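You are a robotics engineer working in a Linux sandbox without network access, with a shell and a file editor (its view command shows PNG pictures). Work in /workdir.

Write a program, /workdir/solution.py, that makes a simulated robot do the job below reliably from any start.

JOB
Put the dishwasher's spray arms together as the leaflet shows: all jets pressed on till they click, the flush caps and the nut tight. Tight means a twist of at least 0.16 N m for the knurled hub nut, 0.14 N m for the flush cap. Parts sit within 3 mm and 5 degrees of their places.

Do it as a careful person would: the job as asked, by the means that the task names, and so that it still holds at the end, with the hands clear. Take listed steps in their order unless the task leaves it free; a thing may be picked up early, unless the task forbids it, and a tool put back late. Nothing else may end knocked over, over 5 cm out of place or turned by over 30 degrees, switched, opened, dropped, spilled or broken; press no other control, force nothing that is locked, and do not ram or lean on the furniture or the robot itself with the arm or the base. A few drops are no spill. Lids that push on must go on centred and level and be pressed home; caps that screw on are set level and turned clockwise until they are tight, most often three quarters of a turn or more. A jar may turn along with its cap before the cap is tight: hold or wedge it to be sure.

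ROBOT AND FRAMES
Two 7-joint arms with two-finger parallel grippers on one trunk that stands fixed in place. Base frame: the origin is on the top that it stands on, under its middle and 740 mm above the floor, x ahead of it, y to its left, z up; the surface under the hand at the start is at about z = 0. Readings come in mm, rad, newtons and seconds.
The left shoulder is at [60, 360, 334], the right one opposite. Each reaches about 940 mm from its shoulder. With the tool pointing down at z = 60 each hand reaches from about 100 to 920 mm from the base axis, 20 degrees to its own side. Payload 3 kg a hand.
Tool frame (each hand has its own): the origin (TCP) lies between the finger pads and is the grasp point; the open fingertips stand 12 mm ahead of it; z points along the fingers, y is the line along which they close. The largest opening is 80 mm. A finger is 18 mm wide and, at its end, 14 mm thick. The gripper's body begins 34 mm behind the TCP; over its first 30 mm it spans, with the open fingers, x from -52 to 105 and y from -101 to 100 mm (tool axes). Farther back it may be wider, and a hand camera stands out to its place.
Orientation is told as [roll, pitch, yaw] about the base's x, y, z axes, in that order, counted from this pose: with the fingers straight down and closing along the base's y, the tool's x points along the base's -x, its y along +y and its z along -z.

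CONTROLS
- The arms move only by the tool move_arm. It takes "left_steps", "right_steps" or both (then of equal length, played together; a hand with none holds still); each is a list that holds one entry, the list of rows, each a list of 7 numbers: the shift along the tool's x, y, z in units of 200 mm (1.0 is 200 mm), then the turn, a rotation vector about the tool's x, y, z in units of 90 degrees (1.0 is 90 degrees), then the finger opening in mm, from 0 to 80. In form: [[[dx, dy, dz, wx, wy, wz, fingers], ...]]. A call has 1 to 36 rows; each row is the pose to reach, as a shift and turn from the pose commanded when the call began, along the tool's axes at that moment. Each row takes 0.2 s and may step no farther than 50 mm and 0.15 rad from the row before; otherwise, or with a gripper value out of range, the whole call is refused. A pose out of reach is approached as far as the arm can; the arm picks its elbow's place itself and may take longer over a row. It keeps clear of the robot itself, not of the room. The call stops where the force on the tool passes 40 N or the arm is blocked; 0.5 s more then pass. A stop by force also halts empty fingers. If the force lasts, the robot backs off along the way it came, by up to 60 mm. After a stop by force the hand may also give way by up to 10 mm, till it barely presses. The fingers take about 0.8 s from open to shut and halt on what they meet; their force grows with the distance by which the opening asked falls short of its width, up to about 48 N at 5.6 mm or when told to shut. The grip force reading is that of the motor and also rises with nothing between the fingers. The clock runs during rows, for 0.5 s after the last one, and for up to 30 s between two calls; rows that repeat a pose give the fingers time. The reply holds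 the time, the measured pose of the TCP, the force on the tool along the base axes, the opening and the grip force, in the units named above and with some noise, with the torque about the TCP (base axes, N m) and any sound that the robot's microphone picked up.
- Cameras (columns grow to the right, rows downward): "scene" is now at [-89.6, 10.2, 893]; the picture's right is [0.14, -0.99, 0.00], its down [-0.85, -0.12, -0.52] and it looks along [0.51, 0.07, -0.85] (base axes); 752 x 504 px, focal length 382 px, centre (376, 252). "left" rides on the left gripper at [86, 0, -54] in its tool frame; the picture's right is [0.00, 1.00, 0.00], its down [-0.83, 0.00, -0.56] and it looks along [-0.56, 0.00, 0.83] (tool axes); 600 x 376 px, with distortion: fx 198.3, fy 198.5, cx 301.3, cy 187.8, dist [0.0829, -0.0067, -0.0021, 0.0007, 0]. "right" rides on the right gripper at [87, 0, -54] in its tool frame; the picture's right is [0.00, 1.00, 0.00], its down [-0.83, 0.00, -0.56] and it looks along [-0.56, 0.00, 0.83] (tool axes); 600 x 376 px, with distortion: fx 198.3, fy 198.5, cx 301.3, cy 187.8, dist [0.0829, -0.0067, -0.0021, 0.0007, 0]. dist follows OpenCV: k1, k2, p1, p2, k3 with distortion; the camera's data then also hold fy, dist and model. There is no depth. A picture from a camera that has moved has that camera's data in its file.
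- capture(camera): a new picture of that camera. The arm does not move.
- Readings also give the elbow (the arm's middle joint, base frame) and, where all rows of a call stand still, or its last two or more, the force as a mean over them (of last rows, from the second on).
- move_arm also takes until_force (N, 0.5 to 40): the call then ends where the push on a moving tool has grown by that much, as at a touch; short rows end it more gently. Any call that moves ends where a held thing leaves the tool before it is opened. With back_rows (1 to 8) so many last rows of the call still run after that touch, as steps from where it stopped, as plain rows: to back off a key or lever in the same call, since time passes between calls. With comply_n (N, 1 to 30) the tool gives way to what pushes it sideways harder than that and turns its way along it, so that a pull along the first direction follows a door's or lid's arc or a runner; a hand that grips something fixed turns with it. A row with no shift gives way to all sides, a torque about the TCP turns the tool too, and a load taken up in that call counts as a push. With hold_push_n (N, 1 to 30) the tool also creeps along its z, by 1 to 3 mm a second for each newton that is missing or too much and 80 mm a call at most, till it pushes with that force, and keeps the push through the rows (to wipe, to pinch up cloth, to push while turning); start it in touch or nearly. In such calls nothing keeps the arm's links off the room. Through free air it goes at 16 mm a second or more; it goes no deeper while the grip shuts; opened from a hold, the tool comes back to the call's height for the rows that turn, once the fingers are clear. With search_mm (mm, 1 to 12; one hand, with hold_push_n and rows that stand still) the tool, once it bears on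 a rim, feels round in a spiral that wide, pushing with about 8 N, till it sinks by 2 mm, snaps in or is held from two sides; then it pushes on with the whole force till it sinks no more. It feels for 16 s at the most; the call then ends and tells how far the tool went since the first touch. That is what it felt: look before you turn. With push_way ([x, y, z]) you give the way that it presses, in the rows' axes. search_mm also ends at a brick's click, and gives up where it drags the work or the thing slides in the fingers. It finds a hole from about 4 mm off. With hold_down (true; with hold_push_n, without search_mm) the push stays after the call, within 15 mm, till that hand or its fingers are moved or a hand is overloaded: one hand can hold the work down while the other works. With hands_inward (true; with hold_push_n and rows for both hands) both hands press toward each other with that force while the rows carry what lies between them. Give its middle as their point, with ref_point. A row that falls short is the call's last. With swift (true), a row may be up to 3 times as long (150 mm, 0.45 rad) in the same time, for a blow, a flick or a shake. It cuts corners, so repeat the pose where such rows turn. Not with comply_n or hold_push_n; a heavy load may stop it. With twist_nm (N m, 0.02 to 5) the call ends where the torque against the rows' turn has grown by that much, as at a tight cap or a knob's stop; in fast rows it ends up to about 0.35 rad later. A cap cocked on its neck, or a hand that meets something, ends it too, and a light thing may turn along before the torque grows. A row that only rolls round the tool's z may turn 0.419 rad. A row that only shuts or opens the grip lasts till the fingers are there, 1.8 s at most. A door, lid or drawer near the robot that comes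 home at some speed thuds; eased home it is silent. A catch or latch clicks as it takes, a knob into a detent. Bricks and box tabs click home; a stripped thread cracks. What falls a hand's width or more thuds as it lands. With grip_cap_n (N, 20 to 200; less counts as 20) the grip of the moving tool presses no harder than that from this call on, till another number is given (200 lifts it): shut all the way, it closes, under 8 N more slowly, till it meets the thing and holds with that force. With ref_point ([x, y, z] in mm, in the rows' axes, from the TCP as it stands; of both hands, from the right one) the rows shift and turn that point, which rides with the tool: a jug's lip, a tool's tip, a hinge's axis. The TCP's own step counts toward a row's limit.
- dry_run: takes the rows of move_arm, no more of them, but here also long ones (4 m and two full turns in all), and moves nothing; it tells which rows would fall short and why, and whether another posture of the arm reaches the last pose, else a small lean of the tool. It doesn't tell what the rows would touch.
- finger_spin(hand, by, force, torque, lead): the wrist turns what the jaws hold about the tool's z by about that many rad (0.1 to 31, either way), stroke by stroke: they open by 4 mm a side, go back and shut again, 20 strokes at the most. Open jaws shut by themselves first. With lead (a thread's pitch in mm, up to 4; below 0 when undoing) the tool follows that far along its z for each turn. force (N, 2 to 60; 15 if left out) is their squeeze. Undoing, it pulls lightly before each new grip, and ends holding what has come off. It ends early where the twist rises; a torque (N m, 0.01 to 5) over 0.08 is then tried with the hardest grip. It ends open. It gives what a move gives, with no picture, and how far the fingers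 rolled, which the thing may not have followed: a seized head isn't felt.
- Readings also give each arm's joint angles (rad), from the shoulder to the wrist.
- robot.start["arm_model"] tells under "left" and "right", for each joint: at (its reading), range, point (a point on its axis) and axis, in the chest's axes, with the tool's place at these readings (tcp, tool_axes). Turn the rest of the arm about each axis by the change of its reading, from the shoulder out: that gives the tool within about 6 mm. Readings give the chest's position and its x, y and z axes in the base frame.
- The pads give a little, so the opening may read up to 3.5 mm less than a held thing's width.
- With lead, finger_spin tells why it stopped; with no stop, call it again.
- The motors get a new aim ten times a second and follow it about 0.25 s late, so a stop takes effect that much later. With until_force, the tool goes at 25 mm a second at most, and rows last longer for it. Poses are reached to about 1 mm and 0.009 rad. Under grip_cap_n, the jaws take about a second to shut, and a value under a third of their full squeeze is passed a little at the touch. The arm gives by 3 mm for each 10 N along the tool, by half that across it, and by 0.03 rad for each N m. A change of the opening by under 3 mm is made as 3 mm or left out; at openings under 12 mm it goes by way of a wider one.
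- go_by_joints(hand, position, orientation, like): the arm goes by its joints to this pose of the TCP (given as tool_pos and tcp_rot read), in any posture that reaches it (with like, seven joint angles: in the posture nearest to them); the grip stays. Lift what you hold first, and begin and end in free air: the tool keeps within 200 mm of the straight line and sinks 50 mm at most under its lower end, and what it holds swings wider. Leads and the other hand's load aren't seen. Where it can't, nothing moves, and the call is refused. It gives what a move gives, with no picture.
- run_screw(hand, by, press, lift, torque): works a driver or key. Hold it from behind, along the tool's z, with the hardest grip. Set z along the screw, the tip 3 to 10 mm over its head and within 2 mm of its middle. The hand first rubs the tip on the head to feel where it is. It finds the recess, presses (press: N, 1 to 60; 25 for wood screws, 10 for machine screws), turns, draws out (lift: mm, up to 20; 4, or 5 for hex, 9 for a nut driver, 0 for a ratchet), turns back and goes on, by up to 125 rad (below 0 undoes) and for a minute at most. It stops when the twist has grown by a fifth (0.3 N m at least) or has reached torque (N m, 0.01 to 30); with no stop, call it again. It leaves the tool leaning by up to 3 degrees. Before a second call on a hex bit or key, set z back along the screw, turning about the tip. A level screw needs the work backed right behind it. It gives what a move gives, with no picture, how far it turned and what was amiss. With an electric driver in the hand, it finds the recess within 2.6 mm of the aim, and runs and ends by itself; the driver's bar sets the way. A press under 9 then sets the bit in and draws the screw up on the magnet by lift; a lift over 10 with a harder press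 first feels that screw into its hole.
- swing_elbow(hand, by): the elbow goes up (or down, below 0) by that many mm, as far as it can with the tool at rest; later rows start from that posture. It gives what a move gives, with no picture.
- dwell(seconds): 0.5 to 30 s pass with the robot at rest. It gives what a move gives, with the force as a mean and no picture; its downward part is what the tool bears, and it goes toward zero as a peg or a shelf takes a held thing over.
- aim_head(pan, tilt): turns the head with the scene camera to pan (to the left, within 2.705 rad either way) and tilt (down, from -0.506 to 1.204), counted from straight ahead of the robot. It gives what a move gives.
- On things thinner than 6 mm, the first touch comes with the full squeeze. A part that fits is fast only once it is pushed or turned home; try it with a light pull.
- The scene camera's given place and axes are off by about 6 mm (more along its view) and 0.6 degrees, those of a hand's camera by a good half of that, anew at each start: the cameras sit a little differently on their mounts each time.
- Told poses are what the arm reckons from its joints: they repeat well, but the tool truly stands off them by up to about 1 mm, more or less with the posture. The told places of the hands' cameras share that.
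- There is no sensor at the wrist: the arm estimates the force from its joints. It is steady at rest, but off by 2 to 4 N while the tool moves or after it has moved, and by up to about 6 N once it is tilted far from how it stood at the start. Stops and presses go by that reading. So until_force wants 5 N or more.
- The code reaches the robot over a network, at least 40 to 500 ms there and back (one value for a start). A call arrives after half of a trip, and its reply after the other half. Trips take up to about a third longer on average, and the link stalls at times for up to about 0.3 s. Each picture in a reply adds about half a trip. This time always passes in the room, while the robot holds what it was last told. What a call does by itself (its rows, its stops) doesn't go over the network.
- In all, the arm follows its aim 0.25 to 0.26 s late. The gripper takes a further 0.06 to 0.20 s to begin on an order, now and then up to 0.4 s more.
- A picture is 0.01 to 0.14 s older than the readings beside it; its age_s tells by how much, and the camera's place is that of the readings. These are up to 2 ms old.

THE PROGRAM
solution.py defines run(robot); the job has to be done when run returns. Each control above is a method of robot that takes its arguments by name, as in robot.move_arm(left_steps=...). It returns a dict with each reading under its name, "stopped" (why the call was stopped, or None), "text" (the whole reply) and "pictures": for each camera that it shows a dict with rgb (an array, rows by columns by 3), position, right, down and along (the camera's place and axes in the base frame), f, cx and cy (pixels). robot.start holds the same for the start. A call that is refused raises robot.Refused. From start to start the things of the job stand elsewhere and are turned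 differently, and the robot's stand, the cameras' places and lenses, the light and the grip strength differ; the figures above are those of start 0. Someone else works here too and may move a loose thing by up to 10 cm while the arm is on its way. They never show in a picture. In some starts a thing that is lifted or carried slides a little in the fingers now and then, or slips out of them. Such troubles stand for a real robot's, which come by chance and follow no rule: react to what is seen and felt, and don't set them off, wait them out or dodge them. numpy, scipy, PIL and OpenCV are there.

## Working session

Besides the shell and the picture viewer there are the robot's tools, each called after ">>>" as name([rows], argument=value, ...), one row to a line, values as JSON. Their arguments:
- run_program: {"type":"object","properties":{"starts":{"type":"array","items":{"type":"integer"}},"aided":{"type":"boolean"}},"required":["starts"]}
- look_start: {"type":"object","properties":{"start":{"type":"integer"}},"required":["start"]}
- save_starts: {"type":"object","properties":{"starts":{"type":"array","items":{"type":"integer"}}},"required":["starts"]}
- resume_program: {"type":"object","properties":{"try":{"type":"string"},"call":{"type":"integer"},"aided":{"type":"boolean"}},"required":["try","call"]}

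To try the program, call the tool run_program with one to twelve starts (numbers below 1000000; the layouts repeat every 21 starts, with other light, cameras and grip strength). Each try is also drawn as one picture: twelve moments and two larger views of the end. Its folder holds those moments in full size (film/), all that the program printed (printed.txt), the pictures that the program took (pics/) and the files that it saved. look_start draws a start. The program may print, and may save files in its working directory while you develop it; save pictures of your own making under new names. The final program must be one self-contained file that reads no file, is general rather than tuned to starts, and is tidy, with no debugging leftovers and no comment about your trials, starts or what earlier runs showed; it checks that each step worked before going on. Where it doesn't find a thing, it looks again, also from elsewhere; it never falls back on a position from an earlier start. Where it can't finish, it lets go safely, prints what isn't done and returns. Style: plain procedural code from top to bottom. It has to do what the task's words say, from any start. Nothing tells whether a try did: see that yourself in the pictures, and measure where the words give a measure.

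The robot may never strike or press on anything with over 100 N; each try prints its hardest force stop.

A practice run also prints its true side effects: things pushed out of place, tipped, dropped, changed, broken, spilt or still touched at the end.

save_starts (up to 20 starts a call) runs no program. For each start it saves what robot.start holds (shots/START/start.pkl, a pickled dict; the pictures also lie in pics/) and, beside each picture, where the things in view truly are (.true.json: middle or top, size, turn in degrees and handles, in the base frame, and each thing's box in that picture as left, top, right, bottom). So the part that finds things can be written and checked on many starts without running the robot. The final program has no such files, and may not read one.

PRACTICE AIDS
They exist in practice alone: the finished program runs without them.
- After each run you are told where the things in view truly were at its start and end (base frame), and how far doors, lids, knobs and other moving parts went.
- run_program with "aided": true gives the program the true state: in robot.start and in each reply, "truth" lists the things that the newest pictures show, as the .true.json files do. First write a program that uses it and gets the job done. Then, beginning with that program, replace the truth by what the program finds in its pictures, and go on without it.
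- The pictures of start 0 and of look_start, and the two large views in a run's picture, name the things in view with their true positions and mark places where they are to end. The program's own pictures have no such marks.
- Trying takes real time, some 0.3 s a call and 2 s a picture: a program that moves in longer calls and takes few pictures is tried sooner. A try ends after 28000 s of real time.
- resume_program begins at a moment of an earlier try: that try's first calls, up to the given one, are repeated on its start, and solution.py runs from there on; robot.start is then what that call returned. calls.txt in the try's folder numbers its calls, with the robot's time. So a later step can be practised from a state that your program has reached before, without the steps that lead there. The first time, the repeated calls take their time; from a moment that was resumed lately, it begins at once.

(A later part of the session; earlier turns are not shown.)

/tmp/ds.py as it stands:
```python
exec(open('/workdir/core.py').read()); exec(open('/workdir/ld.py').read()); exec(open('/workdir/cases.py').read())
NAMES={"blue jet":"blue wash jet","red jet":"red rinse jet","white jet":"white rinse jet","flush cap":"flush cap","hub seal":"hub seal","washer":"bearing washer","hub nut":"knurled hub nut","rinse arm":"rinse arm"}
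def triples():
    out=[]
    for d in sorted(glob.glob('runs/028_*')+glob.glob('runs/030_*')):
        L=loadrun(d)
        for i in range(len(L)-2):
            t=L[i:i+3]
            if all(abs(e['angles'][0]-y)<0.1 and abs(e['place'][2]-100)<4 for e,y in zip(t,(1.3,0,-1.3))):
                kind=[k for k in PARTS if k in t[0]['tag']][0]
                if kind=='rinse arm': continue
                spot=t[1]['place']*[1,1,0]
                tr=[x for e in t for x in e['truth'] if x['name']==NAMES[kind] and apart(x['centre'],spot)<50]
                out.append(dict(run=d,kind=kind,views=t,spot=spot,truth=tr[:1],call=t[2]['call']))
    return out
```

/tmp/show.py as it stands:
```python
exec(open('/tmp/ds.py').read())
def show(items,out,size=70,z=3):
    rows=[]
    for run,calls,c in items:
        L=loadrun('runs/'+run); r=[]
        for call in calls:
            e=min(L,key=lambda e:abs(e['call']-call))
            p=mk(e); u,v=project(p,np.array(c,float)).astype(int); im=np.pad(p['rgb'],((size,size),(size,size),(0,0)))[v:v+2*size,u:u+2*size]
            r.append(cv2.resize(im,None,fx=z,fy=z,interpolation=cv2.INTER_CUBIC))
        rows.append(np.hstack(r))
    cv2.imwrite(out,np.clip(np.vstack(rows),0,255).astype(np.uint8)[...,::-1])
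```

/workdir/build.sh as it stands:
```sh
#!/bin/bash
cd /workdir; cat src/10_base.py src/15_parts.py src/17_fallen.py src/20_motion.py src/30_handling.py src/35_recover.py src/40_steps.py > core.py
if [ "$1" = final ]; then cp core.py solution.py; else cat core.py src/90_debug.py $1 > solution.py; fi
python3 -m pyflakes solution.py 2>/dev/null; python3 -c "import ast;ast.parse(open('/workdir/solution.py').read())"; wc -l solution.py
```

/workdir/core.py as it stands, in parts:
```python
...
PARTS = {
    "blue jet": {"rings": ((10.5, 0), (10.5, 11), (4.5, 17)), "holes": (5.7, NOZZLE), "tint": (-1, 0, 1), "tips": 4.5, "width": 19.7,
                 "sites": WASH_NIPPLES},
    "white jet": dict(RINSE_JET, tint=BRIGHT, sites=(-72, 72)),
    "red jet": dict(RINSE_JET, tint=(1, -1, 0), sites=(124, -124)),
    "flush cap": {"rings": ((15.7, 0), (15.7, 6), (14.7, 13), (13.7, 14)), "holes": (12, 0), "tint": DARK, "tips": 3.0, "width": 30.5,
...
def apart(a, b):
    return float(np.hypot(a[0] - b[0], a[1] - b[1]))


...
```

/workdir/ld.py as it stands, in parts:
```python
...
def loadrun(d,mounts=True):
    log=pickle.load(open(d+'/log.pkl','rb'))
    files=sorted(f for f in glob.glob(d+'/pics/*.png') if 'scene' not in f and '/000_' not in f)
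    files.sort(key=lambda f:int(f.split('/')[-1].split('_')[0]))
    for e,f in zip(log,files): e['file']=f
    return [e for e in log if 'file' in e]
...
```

```bash
cd /workdir && for s in 70 74 79 80 81; do echo "== $s"; grep -E 'INJECT|examine.*-> \(\(|carry_clear|turn_over|grasp .*True' runs/034_start$s/printed.txt | awk '/INJECT white/{f=1} f' | cut -c1-220 | head -24; done
```

```text
== 70
[ 2085.5 #1244] INJECT white jet row 0 of 3 from [528.3 450.8  20.8]
[ 2190.7 #1310] examine  left white jet [562.   474.75  12.  ] -> (([558.76 476.7   13.79],[-0.57 -0.49 -0.65]),([553.75 509.35  14.3 ],[0. 0. 1.])) TRUE [([560.0, 477.0, 13.0], 130), ([555.0, 510.0, 13.0], 0)]
[ 2226.2 #1327] grasp  left white jet [558.76 476.7    4.83] [558.76 476.7   21.73] [-0.86  0.    0.  ] -> True 
[ 2244.4 #1333] carry_clear  left white jet [558.76 476.7   13.79] [-0.57 -0.49 -0.65] -> None 
[ 2253.3 #1339] examine  left white jet [340.2  -19.74   0.  ] -> (([339.45 -19.34   9.37],[-0.72 -0.11 -0.69])) TRUE [([341.0, -19.0, 9.0], 130)]
[ 2269.8 #1342] grasp  left white jet [335.84 -19.91   3.6 ] [335.84 -19.91  16.  ] [ 0.13 -0.54  0.08] -> True 
[ 2280.2 #1346] turn_over  left white jet [339.45 -19.34   9.37] [-0.72 -0.11 -0.69] -> None 
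[ 2289.2 #1352] examine  left white jet [340.2  -19.74   0.  ] -> (([320.09 -39.18  10.02],[-0.04  0.81 -0.59])) TRUE [([321.0, -40.0, 9.0], 130)]
[ 2305.0 #1357] grasp  left white jet [320.09 -39.18   1.27] [320.09 -39.18  18.17] [-1.52  0.    0.  ] -> True 
[ 2318.3 #1363] carry_clear  left white jet [320.09 -39.18  10.02] [-0.04  0.81 -0.59] -> None 
[ 2327.2 #1369] examine  left white jet [340.2  -19.74   0.  ] -> (([339.39 -20.58   9.68],[-0.72  0.01 -0.69])) TRUE [([341.0, -20.0, 9.0], 130)]
[ 2344.8 #1374] grasp  left white jet [335.73 -20.5    3.6 ] [335.73 -20.5   16.  ] [-0.02 -0.55 -0.01] -> True 
[ 2355.6 #1378] turn_over  left white jet [339.39 -20.58   9.68] [-0.72  0.01 -0.69] -> None 
[ 2364.5 #1384] examine  left white jet [340.2  -19.74   0.  ] -> (([315.   -26.7    9.48],[-0. -0. -1.])) TRUE [([317.0, -27.0, 9.0], 180)]
[ 2386.5 #1393] grasp  left white jet [315.   -26.7    0.94] [315.   -26.7   17.84] [0. 0. 0.] -> True 
[ 2398.4 #1399] carry_clear  left white jet [315.   -26.7    9.48] [-0. -0. -1.] -> None 
[ 2407.4 #1405] examine  left white jet [340.2  -19.74   0.  ] -> (([340.22 -19.31   9.24],[-0. -0. -1.])) TRUE [([342.0, -19.0, 9.0], 180)]
[ 2422.3 #1408] grasp  left white jet [336.56 -19.31   3.6 ] [336.56 -19.31  16.  ] [ 0.   -0.55  0.  ] -> True 
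[ 2432.8 #1412] turn_over  left white jet [340.22 -19.31   9.24] [-0. -0. -1.] -> None 
[ 2441.8 #1418] examine  left white jet [340.2  -19.74   0.  ] -> (([341.56 -20.78   9.03],[-1.    0.03 -0.09])) TRUE [([342.0, -21.0, 9.0], 90)]
[ 2458.3 #1422] grasp  left white jet [337.9  -20.67   3.6 ] [337.9  -20.67  16.  ] [-0.03 -0.55 -0.02] -> True 
[ 2468.4 #1426] turn_over  left white jet [341.56 -20.78   9.03] [-1.    0.03 -0.09] -> None 
[ 2792.4 #1564] examine  left white jet [364.   117.24  12.  ] -> (([345.17 120.86  45.58],[0. 0. 1.])) TRUE []
[ 2808.1 #1569] grasp  left white jet [345.17 120.86  36.99] [345.17 120.86  53.89] [0. 0. 0.] -> True 
== 74
[ 1813.6 #1212] INJECT white jet row 1 of 3 from [556.3 460.7  21.2]
[ 1908.8 #1276] examine  left white jet [554.5  457.36  12.  ] -> (([551.67 453.61  13.42],[0. 0. 1.])) TRUE [([550.0, 454.0, 13.0], 0)]
[ 2049.4 #1324] examine  left white jet [577.    60.36  12.  ] -> (([598.55  48.21  46.53],[-0.15  0.41  0.9 ])) TRUE []
[ 2265.7 #1470] examine  left white jet [553.   450.13  12.  ] -> (([551.49 453.81  13.4 ],[0. 0. 1.])) TRUE [([550.0, 454.0, 13.0], 0)]
[ 2575.6 #1582] grasp  left white jet [552.21 454.31   4.  ] [552.21 454.31  20.9 ] [0. 0. 0.] -> True 
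[ 2648.4 #1630] grasp  left white jet [555.88 297.15   0.  ] [555.88 297.15  16.9 ] [0. 0. 0.] -> True 
[ 2707.0 #1676] grasp  left red jet [498.79 460.95   4.  ] [498.79 460.95  20.9 ] [0. 0. 0.] -> True 
[ 2708.5 #1677] INJECT red jet row 8 of 12 from [499.2 460.6 110.2]
[ 2790.3 #1734] examine  left red jet [343.5  178.75  12.  ] -> (([344.51 177.59   9.03],[0. 0. 1.])) TRUE [([343.0, 178.0, 9.0], 0)]
[ 2807.4 #1740] examine  left red jet [562.   223.75  12.  ] -> (([566.49 223.84   8.95],[0. 0. 1.])) TRUE []
[ 2831.9 #1756] grasp  left red jet [344.83 177.71   0.  ] [344.83 177.71  16.9 ] [0. 0. 0.] -> True 
[ 2897.1 #1812] grasp  left red jet [566.64 224.26   0.  ] [566.64 224.26  16.9 ] [0. 0. 0.] -> True 
== 79
[ 1862.7 #1123] INJECT white jet row 8 of 12 from [579.9 458.7 110.2]
[ 2244.8 #1275] examine  left white jet [617.5   17.59  12.  ] -> (([579.09  14.16  46.82],[0. 0. 1.])) TRUE []
[ 2290.2 #1305] grasp  left white jet [592.76 219.67   0.  ] [592.76 219.67  16.9 ] [0. 0. 0.] -> True 
[ 2722.1 #1518] examine  left white jet [616.    17.49  12.  ] -> (([578.98  14.71  46.53],[-0.44  0.03  0.9 ])) TRUE []
[ 2738.8 #1523] grasp  left white jet [578.98  14.71  34.92] [578.98  14.71  51.82] [-0.06  0.    0.  ] -> True 
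[ 2748.8 #1529] carry_clear  left white jet [578.98  14.71  46.53] [-0.44  0.03  0.9 ] -> None 
[ 2758.0 #1535] examine  left white jet [ 321.06 -124.      0.  ] -> (([ 337.48 -124.49   46.15],[0. 0. 1.])) TRUE []
[ 2774.5 #1542] grasp  left white jet [ 337.48 -124.49   37.56] [ 337.48 -124.49   54.46] [0. 0. 0.] -> True 
[ 2785.7 #1549] carry_clear  left white jet [ 337.48 -124.49   46.15] [0. 0. 1.] -> None 
[ 2795.0 #1555] examine  left white jet [ 321.06 -124.      0.  ] -> (([ 337.56 -126.03   45.93],[0. 0. 1.])) TRUE []
[ 2811.7 #1561] grasp  left white jet [ 337.56 -126.03   37.34] [ 337.56 -126.03   54.24] [0. 0. 0.] -> True 
[ 2837.1 #1574] carry_clear  left white jet [ 337.56 -126.03   45.93] [0. 0. 1.] -> None 
[ 2846.3 #1580] examine  left white jet [ 321.06 -124.      0.  ] -> (([ 321.64 -124.74   46.49],[0. 0. 1.])) TRUE []
[ 2863.4 #1585] grasp  left white jet [ 321.64 -124.74   37.9 ] [ 321.64 -124.74   54.8 ] [0. 0. 0.] -> True 
[ 2873.8 #1591] carry_clear  left white jet [ 321.64 -124.74   46.49] [0. 0. 1.] -> None 
[ 2884.0 #1597] examine  left white jet [ 321.06 -124.      0.  ] -> (([ 335.69 -126.32   45.99],[0. 0. 1.])) TRUE []
[ 2902.7 #1605] grasp  left white jet [ 335.69 -126.32   37.4 ] [ 335.69 -126.32   54.3 ] [0. 0. 0.] -> True 
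[ 2921.8 #1614] carry_clear  left white jet [ 335.69 -126.32   45.99] [0. 0. 1.] -> None 
[ 2930.9 #1620] examine  left white jet [ 321.06 -124.      0.  ] -> (([ 322.03 -125.44   46.46],[-0.43  0.12  0.89])) TRUE []
== 80
[ 1139.2 #819] INJECT white jet row 3 of 6 from [589.9 261.  109.7]
[ 1341.2 #920] examine  left white jet [533.5  163.22  12.  ] -> (([530.69 163.68   9.68],[0. 0. 1.])) TRUE [([529.0, 163.0, 9.0], 0)]
[ 1609.9 #1096] examine  left white jet [469.5  146.62  12.  ] -> (([484.99 161.62  49.47],[0.08 0.97 0.25])) TRUE []
[ 1813.3 #1195] examine  left white jet [533.5  163.28  12.  ] -> (([530.14 163.63   9.66],[0. 0. 1.])) TRUE [([529.0, 163.0, 9.0], 0)]
[ 2163.4 #1378] examine  left white jet [508.   164.14  12.  ] -> (([530.02 162.66   7.9 ],[0. 0. 1.])) TRUE [([529.0, 163.0, 9.0], 0)]
[ 2504.0 #1557] examine  left white jet [595.  113.2  12. ] -> (([617.81 108.69  47.37],[0. 0. 1.])) TRUE []
[ 2520.1 #1562] grasp  left white jet [617.81 108.69  38.78] [617.81 108.69  55.68] [0. 0. 0.] -> True 
[ 2541.8 #1572] carry_clear  left white jet [617.81 108.69  47.37] [0. 0. 1.] -> None 
[ 2550.5 #1578] examine  left white jet [359.83 -28.3    0.  ] -> (([359.29 -27.13  46.52],[0. 0. 1.])) TRUE []
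[ 2570.2 #1587] grasp  left white jet [359.29 -27.13  37.93] [359.29 -27.13  54.83] [0. 0. 0.] -> True 
[ 2589.7 #1596] carry_clear  left white jet [359.29 -27.13  46.52] [0. 0. 1.] -> None 
[ 2598.1 #1602] examine  left white jet [359.83 -28.3    0.  ] -> (([360.07 -26.68  46.22],[0. 0. 1.])) TRUE []
[ 2613.7 #1607] grasp  left white jet [360.07 -26.68  37.63] [360.07 -26.68  54.53] [0. 0. 0.] -> True 
[ 2630.7 #1617] carry_clear  left white jet [360.07 -26.68  46.22] [0. 0. 1.] -> None 
[ 2639.1 #1623] examine  left white jet [359.83 -28.3    0.  ] -> (([360.55 -28.33  46.01],[0. 0. 1.])) TRUE []
[ 2655.0 #1628] grasp  left white jet [360.55 -28.33  37.42] [360.55 -28.33  54.32] [0. 0. 0.] -> True 
[ 2667.2 #1635] carry_clear  left white jet [360.55 -28.33  46.01] [0. 0. 1.] -> None 
[ 2675.8 #1641] examine  left white jet [359.83 -28.3    0.  ] -> (([361.38 -28.95  45.58],[0. 0. 1.])) TRUE []
[ 2691.2 #1647] grasp  left white jet [361.38 -28.95  36.99] [361.38 -28.95  53.89] [0. 0. 0.] -> True 
[ 2710.6 #1656] carry_clear  left white jet [361.38 -28.95  45.58] [0. 0. 1.] -> None 
[ 2719.0 #1662] examine  left white jet [359.83 -28.3    0.  ] -> (([360.68 -28.93  45.91],[0. 0. 1.])) TRUE []
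[ 2734.8 #1667] grasp  left white jet [360.68 -28.93  37.32] [360.68 -28.93  54.22] [0. 0. 0.] -> True 
[ 2751.8 #1676] carry_clear  left white jet [360.68 -28.93  45.91] [0. 0. 1.] -> None 
[ 2760.2 #1682] examine  left white jet [359.83 -28.3    0.  ] -> (([361.42 -28.2   45.78],[0. 0. 1.])) TRUE []
== 81
[ 1216.8 #823] INJECT white jet row 0 of 9 from [390.2 436.6 109.7]
[ 1436.6 #927] examine  left white jet [322.5  558.94  12.  ] -> (([322.78 554.38  13.3 ],[ 0.08 -0.82 -0.57])) TRUE [([323.0, 555.0, 13.0], 130)]
[ 1454.4 #934] grasp  left white jet [322.78 554.38   4.47] [322.78 554.38  21.37] [-1.48  0.    0.  ] -> True 
[ 1470.1 #940] carry_clear  left white jet [322.78 554.38  13.3 ] [ 0.08 -0.82 -0.57] -> None 
[ 1478.8 #946] examine  left white jet [319.34 -10.17   0.  ] -> (([317.38 -10.41   9.21],[ 0.74 -0.04 -0.67])) TRUE [([319.0, -10.0, 9.0], 130)]
[ 1497.6 #953] grasp  left white jet [322.76 -10.73   3.6 ] [322.76 -10.73  16.  ] [-0.04  0.88  0.05] -> True 
[ 1507.0 #957] turn_over  left white jet [317.38 -10.41   9.21] [ 0.74 -0.04 -0.67] -> None 
[ 1902.5 #1123] examine  left white jet [345.   141.37  12.  ] -> (([333.25 138.69  46.66],[0. 0. 1.])) TRUE []
[ 1929.3 #1140] grasp  left white jet [305.   -11.22   0.  ] [305.   -11.22  16.9 ] [0. 0. 0.] -> True 
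[ 2060.6 #1233] grasp  left white jet [581.45 510.2    4.  ] [581.45 510.2   20.9 ] [0. 0. 0.] -> True 
[ 2061.9 #1234] INJECT white jet row 4 of 12 from [580.4 510.9 109.6]
[ 2356.7 #1362] examine  left white jet [345.   139.91  12.  ] -> (([332.59 138.17  46.32],[0. 0. 1.])) TRUE [([388.0, 134.0, 56.0], 0)]
[ 2374.5 #1369] grasp  left white jet [332.59 138.17  37.73] [332.59 138.17  54.63] [0. 0. 0.] -> True 
[ 2400.2 #1383] carry_clear  left white jet [332.59 138.17  46.32] [0. 0. 1.] -> None 
```

```bash
cd /workdir && cat > /tmp/a.py <<'E'
exec(open('/tmp/show.py').read())
def near(run,c,after,n=6,maxd=110):
    L=loadrun('runs/'+run)
    es=[e for e in L if e['call']>after and apart(e['place'],c)<maxd and not e['load']][:n]
    print(run,[(e['call'],e['place'].round().tolist()) for e in es])
    return (run,[e['call'] for e in es]+[es[-1]['call']]*(n-len(es)),c)
show([near('034_start73',(333,-19,4),1143),near('034_start76',(463,-52,4),660),near('034_start78',(310,-125,4),1368),near('034_start82',(449,-281,4),592)],'v/w.png',size=55,z=2)
show([near('034_start79',(501,174,9),1130),near('034_start80',(530,163,9),920),near('034_start81',(533,361,9),1240),near('034_start75',(462,-2,16),1600)],'v/j.png',size=55,z=2)
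E
python3 /tmp/a.py
```

```text
034_start73 [(1145, [332.0, -20.0, 131.0]), (1147, [332.0, 41.0, 129.0]), (1149, [400.0, -51.0, 129.0]), (1159, [289.0, -50.0, 129.0]), (1211, [290.0, -49.0, 131.0]), (1213, [401.0, -50.0, 129.0])]
034_start76 [(662, [398.0, 10.0, 130.0]), (663, [398.0, 10.0, 130.0]), (665, [530.0, 10.0, 130.0]), (669, [401.0, -98.0, 130.0]), (675, [530.0, -98.0, 129.0]), (677, [464.0, -53.0, 94.0])]
034_start78 [(1370, [310.0, -125.0, 130.0]), (1372, [310.0, -65.0, 130.0]), (1374, [399.0, -152.0, 130.0]), (1376, [401.0, -93.0, 130.0]), (1378, [310.0, -125.0, 95.0]), (1381, [311.0, -125.0, 24.0])]
034_start82 [(600, [399.0, -244.0, 129.0]), (604, [530.0, -244.0, 129.0]), (612, [400.0, -352.0, 130.0]), (614, [450.0, -281.0, 95.0]), (617, [449.0, -281.0, 130.0]), (619, [400.0, -243.0, 130.0])]
034_start79 [(1159, [401.0, 186.0, 130.0]), (1161, [530.0, 186.0, 130.0]), (1193, [446.0, 160.0, 100.0]), (1195, [446.0, 161.0, 100.0]), (1197, [446.0, 160.0, 100.0]), (1217, [489.0, 180.0, 100.0])]
034_start80 [(922, [491.0, 112.0, 131.0]), (924, [491.0, 170.0, 130.0]), (926, [529.0, 112.0, 129.0]), (928, [530.0, 172.0, 130.0]), (938, [530.0, 222.0, 130.0]), (940, [531.0, 163.0, 95.0])]
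034_start81 [(1272, [531.0, 300.0, 130.0]), (1278, [530.0, 470.0, 131.0]), (1322, [481.0, 269.0, 100.0]), (1324, [481.0, 269.0, 100.0]), (1326, [481.0, 269.0, 100.0])]
034_start75 [(1606, [464.0, -2.0, 129.0]), (1608, [466.0, 58.0, 130.0]), (1610, [530.0, -52.0, 130.0]), (1612, [398.0, -51.0, 130.0]), (1614, [401.0, 9.0, 130.0]), (1616, [466.0, -3.0, 96.0])]
```

View /workdir/v/w.png

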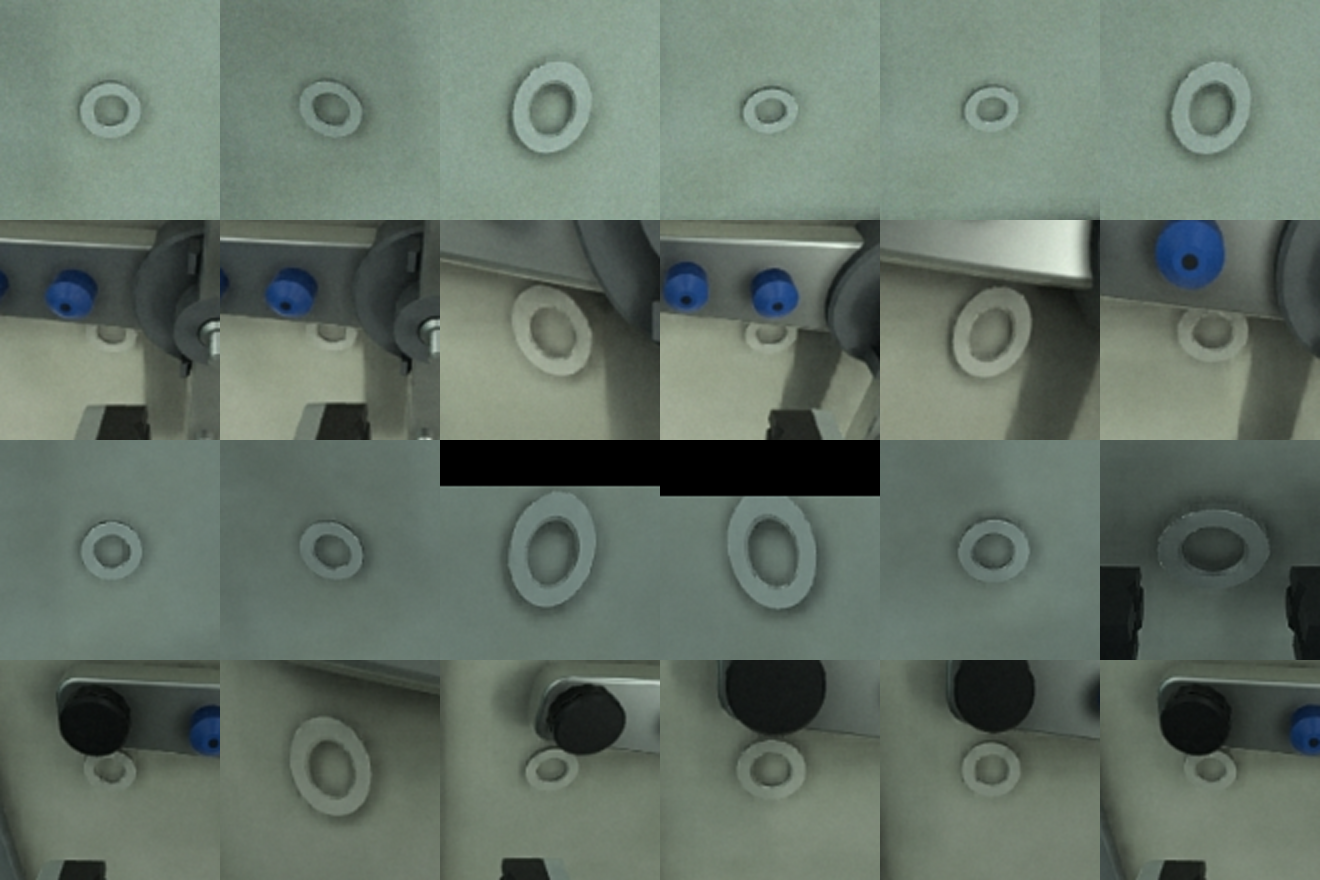

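View /workdir/v/j.png

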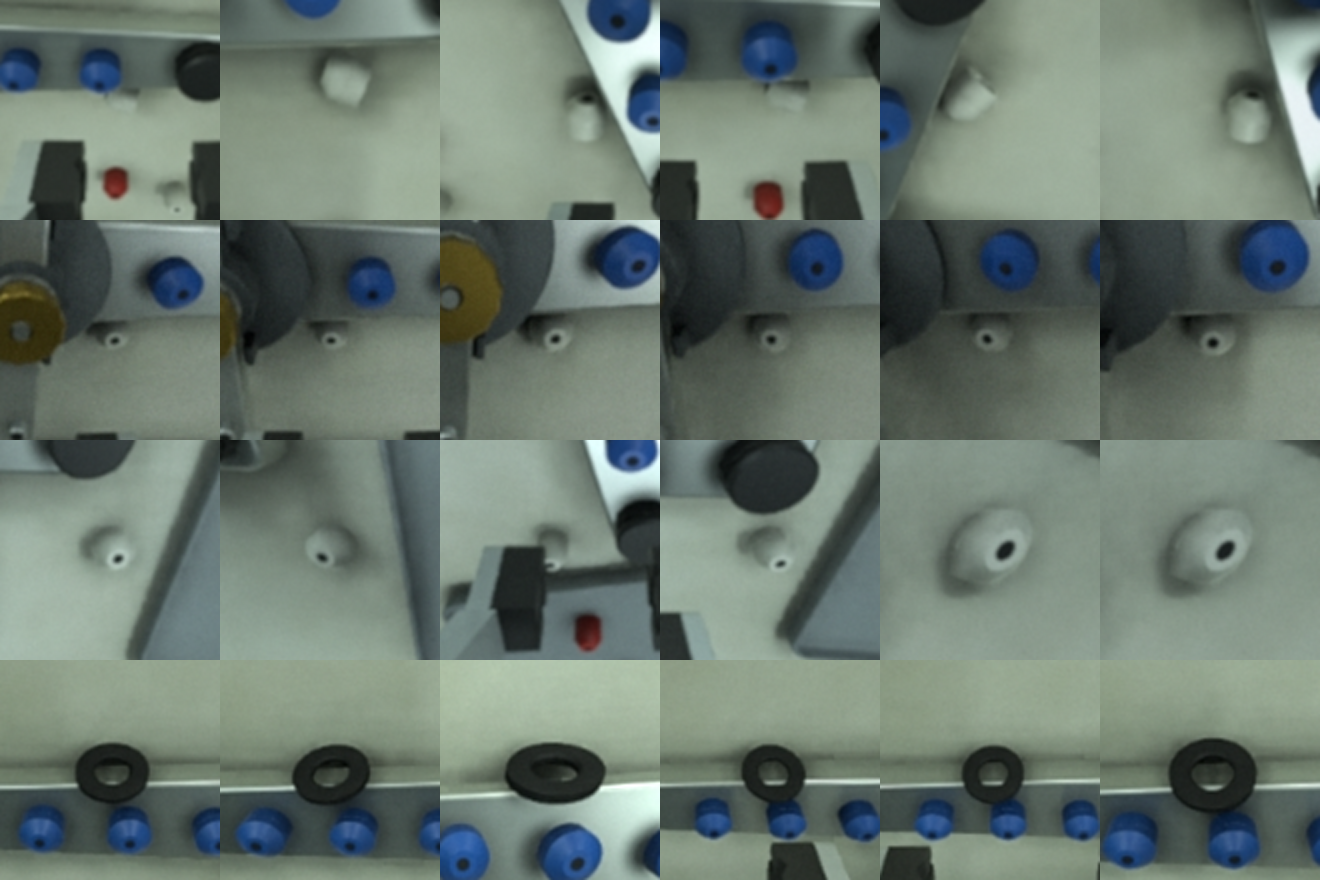

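```bash
cd /workdir && for d in runs/0*; do if ! grep -q INJECT $d/printed.txt 2>/dev/null; then n=$(grep -c 'slipped out' $d/printed.txt 2>/dev/null); [ "$n" != 0 ] && [ -n "$n" ] && { echo "== $d $n $(tail -1 $d/printed.txt | cut -c1-60)"; grep -B2 'slipped out' $d/printed.txt | cut -c1-210 | head -6; }; fi; done 2>/dev/null | head -90; echo; for d in runs/033* runs/034*; do echo $d inj $(grep -c INJECT $d/printed.txt) slip $(grep -c 'slipped out' $d/printed.txt); done
```

```text
== runs/019_start15 1 Not done: press on the blue jet at -70 mm; press on the blue
[  159.7 #113] check_load {..} left -> [0.99 0.21] 
[  162.4 #114] EVENT {'stopped': 'stopped in row 7 (left hand): the held thing left the tool; the commanded pose is now the measured one'} [437.9, -52.9, 80.7] [1.0, 0.7, 0.1] 0.0
press on the blue jet at -70 mm: the blue jet slipped out of the fingers
== runs/019_start27 1 Not done: press on the blue jet at 112 mm; press on the blue
[  253.8 #200] check_load {..} left -> [ 0.91 -0.37] 
[  256.4 #201] EVENT {'stopped': 'stopped in row 8 (left hand): the held thing left the tool; the commanded pose is now the measured one'} [439.2, 218.8, 78.2] [0.1, 0.9, -0.1] 0.0
press on the blue jet at 112 mm: the blue jet slipped out of the fingers
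== runs/021_start15 1 Not done: put on the hub nut; tighten the hub nut; press on 
[  753.7 #542] grasp  right hub nut [ 438.67 -358.5     4.  ] [ 438.67 -358.5    20.4 ] [0. 0. 0.] -> True 
[  755.0 #543] EVENT {'stopped': 'stopped in row 3 (right hand): the held thing left the tool; the commanded pose is now the measured one'} [438.0, -358.5, 109.8] [-1.5, -1.0, 0.6] 0.0
put on the hub nut: the hub nut slipped out of the fingers
== runs/023_start47 1 The spray arms are assembled.
[  246.0 #187] lower  left [438.16 114.29  46.6 ] [0. 0. 0.] -> -0.10 p=[438.7 114.5  46.5] F=[-0.6, -0.8, -0.3] Tz=0.06 w=19.9 gf=0.0
[  247.1 #188] EVENT {'stopped': 'stopped in row 1 (left hand): the held thing left the tool; the commanded pose is now the measured one', 'heard': 'snap'} [439.5, 114.5, 49.5] [-0.2, -0.7, -0.6] 0.0
press on the blue jet at 70 mm: the blue jet slipped out of the fingers
== runs/023_start60 2 Not done: press on the white jet at 72 mm; press on the red 
[  586.2 #479] grasp  right rinse arm [ 458.71 -194.07    0.  ] [ 458.71 -194.07   20.9 ] [-0.02  0.    0.  ] -> True 
[  587.4 #480] EVENT {'stopped': 'stopped in row 3 (right hand): the held thing left the tool; the commanded pose is now the measured one'} [458.6, -194.4, 110.2] [-0.2, -0.6, -1.7] 18.8
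put on the rinse arm: the rinse arm slipped out of the fingers
--
[  603.0 #494] grasp  right rinse arm [ 455.66 -192.73    4.  ] [ 455.66 -192.73   24.9 ] [0.01 0.   0.  ] -> True 
[  604.0 #495] EVENT {'stopped': 'stopped in row 3 (right hand): the held thing left the tool; the commanded pose is now the measured one'} [456.1, -192.9, 109.1] [-0.3, 0.3, -2.0] 0.0
== runs/031_start47 1 The spray arms are assembled.
[  429.2 #334] grasp  right flush cap [ 465.22 -200.09    0.19] [ 465.22 -200.09   15.59] [0. 0. 0.] -> True 
[  434.6 #337] EVENT {'stopped': 'stopped in row 9 (right hand): the held thing left the tool; the commanded pose is now the measured one'} [301.3, -97.1, 74.0] [-0.5, -0.4, 2.2] 0.0
put on the right flush cap: the flush cap slipped out of the fingers

runs/033_start64 inj 3 slip 3
runs/033_start65 inj 3 slip 3
runs/033_start67 inj 1 slip 1
runs/033_start68 inj 1 slip 1
runs/033_start69 inj 1 slip 1
runs/033_start70 inj 1 slip 1
runs/033_start72 inj 3 slip 3
runs/033_start73 inj 1 slip 2
runs/034_start70 inj 2 slip 3
runs/034_start73 inj 1 slip 2
runs/034_start74 inj 7 slip 7
runs/034_start75 inj 1 slip 1
runs/034_start76 inj 1 slip 2
runs/034_start77 inj 3 slip 3
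runs/034_start78 inj 2 slip 2
runs/034_start79 inj 2 slip 3
runs/034_start80 inj 2 slip 2
runs/034_start81 inj 4 slip 4
runs/034_start82 inj 1 slip 1
runs/034_start84 inj 1 slip 1
```

```bash
cd /workdir && grep -n -A42 'INJECT hub seal' runs/034_start75/printed.txt | cut -c1-200 | grep -v SWING | head -60; grep -n -A60 'INJECT rinse arm' runs/034_start77/printed.txt | cut -c1-200 | head -50
```

```text
217:[  736.6 #466] INJECT hub seal row 8 of 12 from [ 360.4 -263.4  109.8]
218-put on the hub seal: the hub seal slipped out of the fingers
219-[  749.4 #470] locate_arm  right 0 -> ({..},{..}) arm=[490.3 118.7] 88.8
220-[  753.5 #471] lower  right [490.32 118.74  50.4 ] [0. 0. 0.] -> 0.80 p=[490.4 118.6  51.2] F=[-0.1, -0.6, 0.4] Tz=0.01 w=22.0 gf=0.1
221-[  756.0 #472] lower  right [490.32 118.74  40.4 ] [0. 0. 0.] -> -0.10 p=[490.4 118.7  40.3] F=[-0.4, 0.1, 0.8] Tz=0.1 w=22.0 gf=0.0
222-[  756.0 #472] feel_top  right [490.32 118.74  32.  ] 22 -> -4.10 p=[490.4 118.7  40.3] F=[-0.4, 0.1, 0.8] Tz=0.1 w=22.0 gf=0.0
223-put on the hub seal: its top is -4.1 mm off the height it should have
224-[  797.3 #501] JOINTS right [0.648, -0.651, -0.707, 2.882, -0.545, 0.86, 0.421] -> [0.03, -0.527, -0.005, 2.909, -0.002, 0.759, 0.019] [384.8, -351.2, 220.3] None
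225-[  832.3 #526] fit [482.3 -62.2  44.9] [ 88. 125.] score 0.24
226-[  832.3 #526] fit [486.8 -62.4  37.9] [146. 115.] score 0.18
227-[  832.3 #526] fit [ 480.1 -102.1   54.9] [146. 125.] score 0.2
228-[  832.3 #526] examine  right hub seal [493.5  -86.26  12.  ] -> () TRUE []
229-[  851.0 #532] fit [464.3  -1.7  30. ] [168. 128.] score 0.31
230-[  851.0 #532] fit [460.9  24.5  57.1] [-140.  132.] score 0.17
231-[  851.0 #532] fit [453.1   2.9  29.7] [-142.  119.] score 0.18
232-[  851.0 #532] examine  right hub seal [462.    -3.26  12.  ] -> () TRUE [([461.0, -2.0, 16.0], 69)]
233-[  870.3 #538] fit [ 415.9 -262.3   10.8] [173. 164.] score 0.65
234-[  870.3 #538] fit [ 391.5 -265.7   13.9] [-97. 148.] score 0.28
235-[  870.3 #538] fit [ 448.7 -234.8   60.4] [-157.  138.] score 0.18
236-[  870.3 #538] examine  right hub seal [ 420.   -268.26   12.  ] -> () TRUE []
237-[  888.7 #544] fit [ 472.  -259.3   10.9] [-38. 144.] score 0.27
238-[  888.7 #544] fit [ 434.4 -264.7   13. ] [-149.  136.] score 0.21
239-[  888.7 #544] fit [ 463.7 -230.1   56.5] [-161.  124.] score 0.16
240-[  888.7 #544] examine  right hub seal [ 473.5  -269.76   12.  ] -> () TRUE []
241-[  907.4 #550] fit [515.6 118.7  46.3] [-171.  121.] score 0.14
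242-[  907.4 #550] fit [520.6 136.8  22. ] [124. 110.] score 0.17
243-[  907.4 #550] fit [520.4 100.   21.3] [168. 104.] score 0.15
244-[  907.4 #550] examine  right hub seal [537.   102.24  12.  ] -> () TRUE []
245-[  926.2 #556] fit [461.    3.2   7.3] [ -8. 165.] score 0.27
246-[  926.2 #556] fit [465.3  30.2  62.1] [-116.  136.] score 0.2
247-[  926.2 #556] fit [460.6 -21.7  53.8] [155. 124.] score 0.24
248-[  926.2 #556] examine  right hub seal [486.     8.74  12.  ] -> () TRUE [([461.0, -2.0, 16.0], 69)]
249-[  945.4 #562] fit [517.  120.7  42. ] [176. 123.] score 0.19
250-[  945.4 #562] fit [503.2 145.1  62.4] [-151.  115.] score 0.15
251-[  945.4 #562] fit [496.5 149.5  55.5] [97. 80.] score 0.2
252-[  945.4 #562] examine  right hub seal [535.5  136.74  12.  ] -> () TRUE []
253-[  963.9 #568] fit [458.6 185.6  44.1] [-4. 75.] score 0.28
254-[  963.9 #568] fit [465.6 136.1  70. ] [160. 141.] score 0.21
255-[  963.9 #568] fit [477.4 172.1  37.1] [121. 122.] score 0.17
256-[  963.9 #568] examine  right hub seal [454.5  140.24  12.  ] -> () TRUE []
257-[  978.2 #571] JOINTS right [0.623, -0.641, -0.681, 2.883, -0.522, 0.853, 0.408] -> [0.028, -0.529, -0.002, 2.909, 0.0, 0.761, 0.023] [384.2, -351.6, 220.2] None
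258-[  988.3 #577] fit [583.  402.1  12.4] [ 30. 146.] score 0.15
259-[  988.3 #577] fit [575.3 438.   68.9] [-148.  136.] score 0.11
326:[ 1022.4 #684] INJECT rinse arm row 8 of 9 from [ 456.6 -197.7  109.4]
327-put on the rinse arm: the rinse arm slipped out of the fingers
328-[ 1034.1 #688] locate_arm  right 0 -> ({..},{..}) arm=[463.2 110.7] 92.8
329-[ 1038.8 #690] lower  right [463.17 110.68  66.4 ] [0. 0. 0.] -> 0.20 p=[463.2 111.2  66.6] F=[-0.3, 1.7, -0.6] Tz=0.19 w=22.0 gf=0.1
330-[ 1042.3 #692] lower  right [463.17 110.68  56.4 ] [0. 0. 0.] -> 5.30 p=[463.6 111.2  61.7] F=[0.5, -0.1, 0.4] Tz=0.06 w=22.0 gf=0.2
331-[ 1042.3 #692] feel_top  right [463.17 110.68  48.  ] 22 -> 1.30 p=[463.6 111.2  61.7] F=[0.5, -0.1, 0.4] Tz=0.06 w=22.0 gf=0.2
332-[ 1043.3 #693] ===== put on the washer (cpu 132)
333-[ 1049.3 #700] closer washer [ 399.41 -273.83   12.  ] tri [ 399.65 -273.89   11.75] 0.1
334-[ 1052.5 #701] lower  right [ 399.41 -273.83   36.4 ] [0. 0. 0.] -> 0.60 p=[ 399.6 -272.8   37. ] F=[0.5, -0.2, -0.4] Tz=0.15 w=38.0 gf=0.0
335-[ 1053.3 #703] closer washer [ 399.41 -273.83   12.  ] tri [ 399.76 -273.83   11.41] 0.22
336-[ 1054.7 #704] lower  right [ 399.41 -273.83   24.4 ] [0. 0. 0.] -> 0.10 p=[ 399.4 -274.1   24.5] F=[0.5, 0.4, -1.4] Tz=0.2 w=38.0 gf=0.0
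337-[ 1056.1 #705] fingers  right 0 -> None p=[ 399.5 -274.1   24.5] F=[0.4, 0.4, -1.4] Tz=0.21 w=29.0 gf=20.4
338-[ 1056.1 #705] grasp  right washer [ 399.41 -273.83   12.  ] [ 399.41 -273.83   24.4 ] [0. 0. 0.] -> True 
339-[ 1060.2 #708] HELD bearing washer true-assumed [-0.8  0.3 -0.6] tilt 0
340-[ 1060.2 #708] locate_arm  right 0 -> ({..},{..}) arm=[463.2 110.5] 92.8
341-[ 1060.2 #708] check_load {..} right -> None 
342-[ 1063.2 #709] lower  right [463.27 110.88  65.  ] [0. 0. 0.] -> 0.10 p=[463.2 110.8  65.1] F=[1.3, 1.4, -0.9] Tz=0.17 w=29.0 gf=20.3
343-[ 1063.2 #710] HELD bearing washer true-assumed [-1.1  0.5 -0.6] tilt 0
344-[ 1064.3 #711] lower  right [463.27 110.88  61.5 ] [0. 0. 0.] -> 0.30 p=[463.1 110.9  61.8] F=[0.8, 1.0, -0.6] Tz=0.14 w=29.0 gf=19.9
345-[ 1065.7 #712] fingers  right 37.00 -> None p=[463.1 110.9  61.8] F=[0.9, 0.9, -0.7] Tz=0.14 w=37.1 gf=0.1
346-[ 1066.7 #714] locate_arm  right 0 -> ({..},{..}) arm=[463.5 111. ] 92.7
347-[ 1069.3 #715] lower  right [463.49 110.99  70.4 ] [0. 0. 0.] -> -0.20 p=[463.3 111.4  70.2] F=[-0.2, 0.9, -1.0] Tz=0.12 w=22.0 gf=0.1
348-[ 1071.4 #716] lower  right [463.49 110.99  60.4 ] [0. 0. 0.] -> 4.90 p=[463.6 111.4  65.3] F=[0.4, 0.6, 0.4] Tz=0.13 w=22.0 gf=0.1
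349-[ 1071.4 #716] feel_top  right [463.49 110.99  52.  ] 22 -> 0.90 p=[463.6 111.4  65.3] F=[0.4, 0.6, 0.4] Tz=0.13 w=22.0 gf=0.1
350-[ 1072.3 #717] ===== put on the hub nut (cpu 133)
351-[ 1077.4 #723] closer hub nut [ 456.33 -273.76    4.  ] tri [ 456.12 -273.64    4.9 ] 0.39
352-[ 1080.7 #724] lower  right [ 456.33 -273.76   38.4 ] [0. 0. 0.] -> -0.30 p=[ 456.2 -272.7   38.1] F=[1.8, 1.2, 0.0] Tz=0.2 w=40.0 gf=0.1
353-[ 1083.8 #729] closer hub nut [ 456.33 -273.76    4.  ] tri [ 456.14 -273.53    4.74] 0.42
354-[ 1085.8 #730] lower  right [ 456.33 -273.76   20.4 ] [0. 0. 0.] -> 0.00 p=[ 456.4 -273.3   20.4] F=[0.2, 0.8, -1.3] Tz=0.17 w=40.0 gf=0.1
355-[ 1086.8 #731] fingers  right 0 -> None p=[ 456.5 -273.2   20.4] F=[0.2, 1.0, -1.3] Tz=0.17 w=33.1 gf=42.9
356-[ 1086.8 #731] grasp  right hub nut [ 456.33 -273.76    4.  ] [ 456.33 -273.76   20.4 ] [0. 0. 0.] -> True 
357-[ 1087.9 #732] INJECT hub nut row 3 of 12 from [ 455.2 -273.8  110.8]
358-put on the hub nut: the hub nut slipped out of the fingers
359-[ 1099.5 #736] locate_arm  right 0 -> ({..},{..}) arm=[463.6 110.8] 92.8
360-[ 1101.8 #737] lower  right [463.62 110.79  92.4 ] [0. 0. 0.] -> -0.30 p=[462.7 111.3  92.1] F=[1.3, -0.3, -0.6] Tz=0.06 w=22.0 gf=0.0
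361-[ 1103.8 #738] lower  right [463.62 110.79  82.4 ] [0. 0. 0.] -> 0.20 p=[463.7 111.1  82.6] F=[0.2, 0.7, 0.0] Tz=0.16 w=22.0 gf=0.0
362-[ 1103.8 #738] feel_top  right [463.62 110.79  74.  ] 22 -> -3.80 p=[463.7 111.1  82.6] F=[0.2, 0.7, 0.0] Tz=0.16 w=22.0 gf=0.0
363-put on the hub nut: its top is -3.8 mm off the height it should have
364-[ 1161.0 #790] fit [ 457.1 -292.9    9.8] [-42. 169.] score 0.67
365-[ 1161.0 #790] fit [ 445.7 -292.1   43.5] [-1. 92.] score 0.16
366-[ 1161.0 #790] fit [ 447.8 -304.4   37.6] [144. 122.] score 0.16
367-[ 1161.0 #790] examine  right hub nut [ 457.   -293.71   12.  ] -> (([ 457.07 -292.86    9.85],[-0. -0. -1.])) TRUE [([456.0, -293.0, 11.0], 180)]
368-[ 1173.8 #793] lower  right [ 457.07 -292.86   33.38] [0. 0. 0.] -> 0.32 p=[ 457.7 -293.2   33.7] F=[1.0, 1.2, -0.2] Tz=0.12 w=40.0 gf=0.1
369-[ 1179.5 #799] lower  right [ 457.07 -292.86   19.09] [0. 0. 0.] -> 5.41 p=[ 457.3 -292.9   24.5] F=[0.2, 1.3, 1.6] Tz=0.08 w=40.0 gf=0.1
370-[ 1180.3 #800] grasp  right hub nut [ 457.07 -292.86    2.69] [ 457.07 -292.86   19.09] [0. 0. 0.] -> False 
371-[ 1187.8 #803] lower  right [ 457.07 -292.86   33.38] [-1.57  0.    0.  ] -> 0.12 p=[ 457.4 -293.1   33.5] F=[0.7, 1.6, -0.2] Tz=0.15 w=40.0 gf=0.1
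372-[ 1190.1 #805] lower  right [ 457.07 -292.86   19.09] [-1.57  0.    0.  ] -> 0.01 p=[ 457.1 -292.8   19.1] F=[1.5, 1.4, -0.2] Tz=0.06 w=40.0 gf=0.1
373-[ 1191.1 #806] fingers  right 0 -> None p=[ 457.2 -292.7   19.1] F=[1.2, 1.7, -0.4] Tz=0.04 w=33.1 gf=42.9
374-[ 1191.1 #806] grasp  right hub nut [ 457.07 -292.86    2.69] [ 457.07 -292.86   19.09] [-1.57  0.    0.  ] -> True 
375-[ 1201.9 #809] lower  right [340.28 -29.04  26.41] [-1.57  0.    0.  ] -> -0.21 p=[340.2 -29.3  26.2] F=[1.3, 1.0, -1.2] Tz=0.09 w=33.1 gf=43.0
```

```bash
cd /workdir && ./build.sh >/dev/null && cat > /tmp/mkT.py <<'E'
exec(open('/tmp/ds.py').read())
T=[]
for d in sorted(glob.glob('runs/033_*')+glob.glob('runs/034_*')):
    L=loadrun(d)
    for i in range(len(L)-2):
        t=L[i:i+3]
        if all(abs(e['angles'][0]-y)<0.1 and abs(e['place'][2]-100)<4 for e,y in zip(t,(1.3,0,-1.3))):
            kind=[k for k in PARTS if k in t[0]['tag']][0]
            if kind=='rinse arm': continue
            spot=t[1]['place']*[1,1,0]
            tr={tuple(x['centre']):x for e in t for x in e['truth'] if x['name']==NAMES[kind] and apart(x['centre'],spot)<48 and not (abs(x['centre'][2]-(29 if kind=='blue jet' else 27 if kind=='flush cap' else 56))<1.5 and x['tilt']<3)}
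            T.append(dict(run=d[5:],kind=kind,views=t,spot=spot,truth=list(tr.values()),call=t[2]['call']))
pickle.dump(T,open('/tmp/T.pkl','wb'))
from collections import Counter
print(len(T),Counter((t['kind'],bool(t['truth'])) for t in T))
print([t['truth'] for t in T if t['truth']][0])
E
python3 /tmp/mkT.py
for d in runs/034_* runs/033_*; do grep -E 'examine.*-> \(\) TRUE \[\(' -B3 $d/printed.txt | grep -E 'examine' | cut -c1-170 | sed "s|^|${d:5} |" ; done | awk '{k=$1 $NF $(NF-1) $(NF-2); if(c[k]++<2) print}'
```

```text
435 Counter({('white jet', False): 154, ('hub seal', False): 104, ('white jet', True): 36, ('washer', False): 26, ('red jet', False): 25, ('hub seal', True): 24, ('red jet', True): 17, ('washer', True): 16, ('blue jet', True): 16, ('hub nut', True): 10, ('flush cap', True): 5, ('hub nut', False): 2})
[{'name': 'knurled hub nut', 'centre': [494.0, -108.0, 7.0], 'size': [34.0, 34.0, 14.0], 'yaw': 102.0, 'tilt': 180, 'foot_top_z': [0.0, 14.0]}]
034_start70 [ 1311.1 #823] examine  left hub seal [340.46 -19.89   0.  ] -> () TRUE [([348.0, -20.0, 2.0], 0)]
034_start70 [ 1391.4 #876] examine  right hub seal [340.  -22.9  12. ] -> () TRUE [([348.0, -20.0, 2.0], 0)]
034_start70 [ 2477.4 #1432] examine  left white jet [340.2  -19.74   0.  ] -> () TRUE [([344.0, -20.0, 9.0], 0)]
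034_start70 [ 2677.5 #1526] examine  left white jet [343.   -19.26  12.  ] -> () TRUE [([344.0, -20.0, 9.0], 0)]
034_start74 [ 1997.6 #1306] examine  left white jet [553.   295.36  12.  ] -> () TRUE [([554.0, 297.0, 9.0], 0)]
034_start74 [ 2353.7 #1500] examine  left white jet [541.5  258.13  12.  ] -> () TRUE [([554.0, 297.0, 9.0], 0)]
034_start75 [  851.0 #532] examine  right hub seal [462.    -3.26  12.  ] -> () TRUE [([461.0, -2.0, 16.0], 69)]
034_start75 [  926.2 #556] examine  right hub seal [486.     8.74  12.  ] -> () TRUE [([461.0, -2.0, 16.0], 69)]
034_start75 [ 1776.4 #979] examine  right hub seal [462.    -3.26  12.  ] -> () TRUE [([462.0, -2.0, 16.0], 68)]
034_start77 [  618.0 #485] examine  left hub seal [625.   467.85  12.  ] -> () TRUE [([635.0, 471.0, 2.0], 180)]
034_start78 [  988.2 #734] examine  right washer [451.   -66.93  12.  ] -> () TRUE [([411.0, -83.0, 14.0], 114)]
034_start79 [  798.6 #544] examine  right hub seal [ 391.5  -253.04   12.  ] -> () TRUE [([388.0, -256.0, 13.0], 25)]
034_start79 [ 2001.4 #1197] examine  left white jet [446.5  160.59  12.  ] -> () TRUE [([488.0, 180.0, 9.0], 90)]
034_start79 [ 2074.7 #1221] examine  left white jet [488.5  180.09  12.  ] -> () TRUE [([488.0, 180.0, 9.0], 90)]
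034_start79 [ 2574.0 #1470] examine  left white jet [424.    20.49  12.  ] -> () TRUE [([380.0, 16.0, 56.0], 0)]
034_start80 [ 1272.3 #896] examine  left white jet [473.5  117.72  12.  ] -> () TRUE [([417.0, 113.0, 56.0], 0)]
034_start80 [ 1289.1 #902] examine  left white jet [436.   140.22  12.  ] -> () TRUE [([417.0, 113.0, 56.0], 0)]
034_start80 [ 1306.6 #908] examine  left white jet [472.5  148.22  12.  ] -> () TRUE [([529.0, 163.0, 9.0], 0)]
034_start80 [ 2109.6 #1360] examine  left white jet [533.5  161.64  12.  ] -> () TRUE [([529.0, 163.0, 9.0], 0)]
034_start81 [ 1515.7 #963] examine  left white jet [319.34 -10.17   0.  ] -> () TRUE [([306.0, -11.0, 9.0], 0)]
034_start81 [ 1747.1 #1069] examine  left white jet [303.   -16.13  12.  ] -> () TRUE [([306.0, -11.0, 9.0], 0)]
034_start81 [ 2175.7 #1302] examine  left white jet [434.5  136.91  12.  ] -> () TRUE [([388.0, 134.0, 56.0], 0)]
034_start81 [ 2320.6 #1350] examine  left white jet [382.   141.41  12.  ] -> () TRUE [([388.0, 134.0, 56.0], 0)]
034_start81 [ 2409.0 #1389] examine  left white jet [319.59 -10.2    0.  ] -> () TRUE [([376.0, -10.0, 56.0], 0)]
033_start64 [ 1898.7 #1203] examine  left red jet [553.5  30.2  12. ] -> () TRUE [([555.0, 27.0, 9.0], 90)]
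033_start64 [ 2147.8 #1321] examine  left red jet [552.    31.67  12.  ] -> () TRUE [([555.0, 27.0, 9.0], 90)]
033_start65 [  662.5 #523] examine  right hub seal [ 377.5  -161.93   12.  ] -> () TRUE [([389.0, -162.0, 2.0], 0)]
033_start65 [  703.4 #538] examine  right hub seal [ 439.   -193.43   12.  ] -> () TRUE [([389.0, -162.0, 2.0], 0)]
033_start69 [  697.3 #531] examine  right hub seal [ 371.5  -195.74   12.  ] -> () TRUE [([352.0, -181.0, 26.0], 14)]
033_start69 [  713.9 #537] examine  right hub seal [ 357.   -173.74   12.  ] -> () TRUE [([352.0, -181.0, 26.0], 14)]
033_start70 [  773.9 #520] examine  right hub seal [ 357.   -155.75   12.  ] -> () TRUE [([359.0, -153.0, 11.0], 162)]
```

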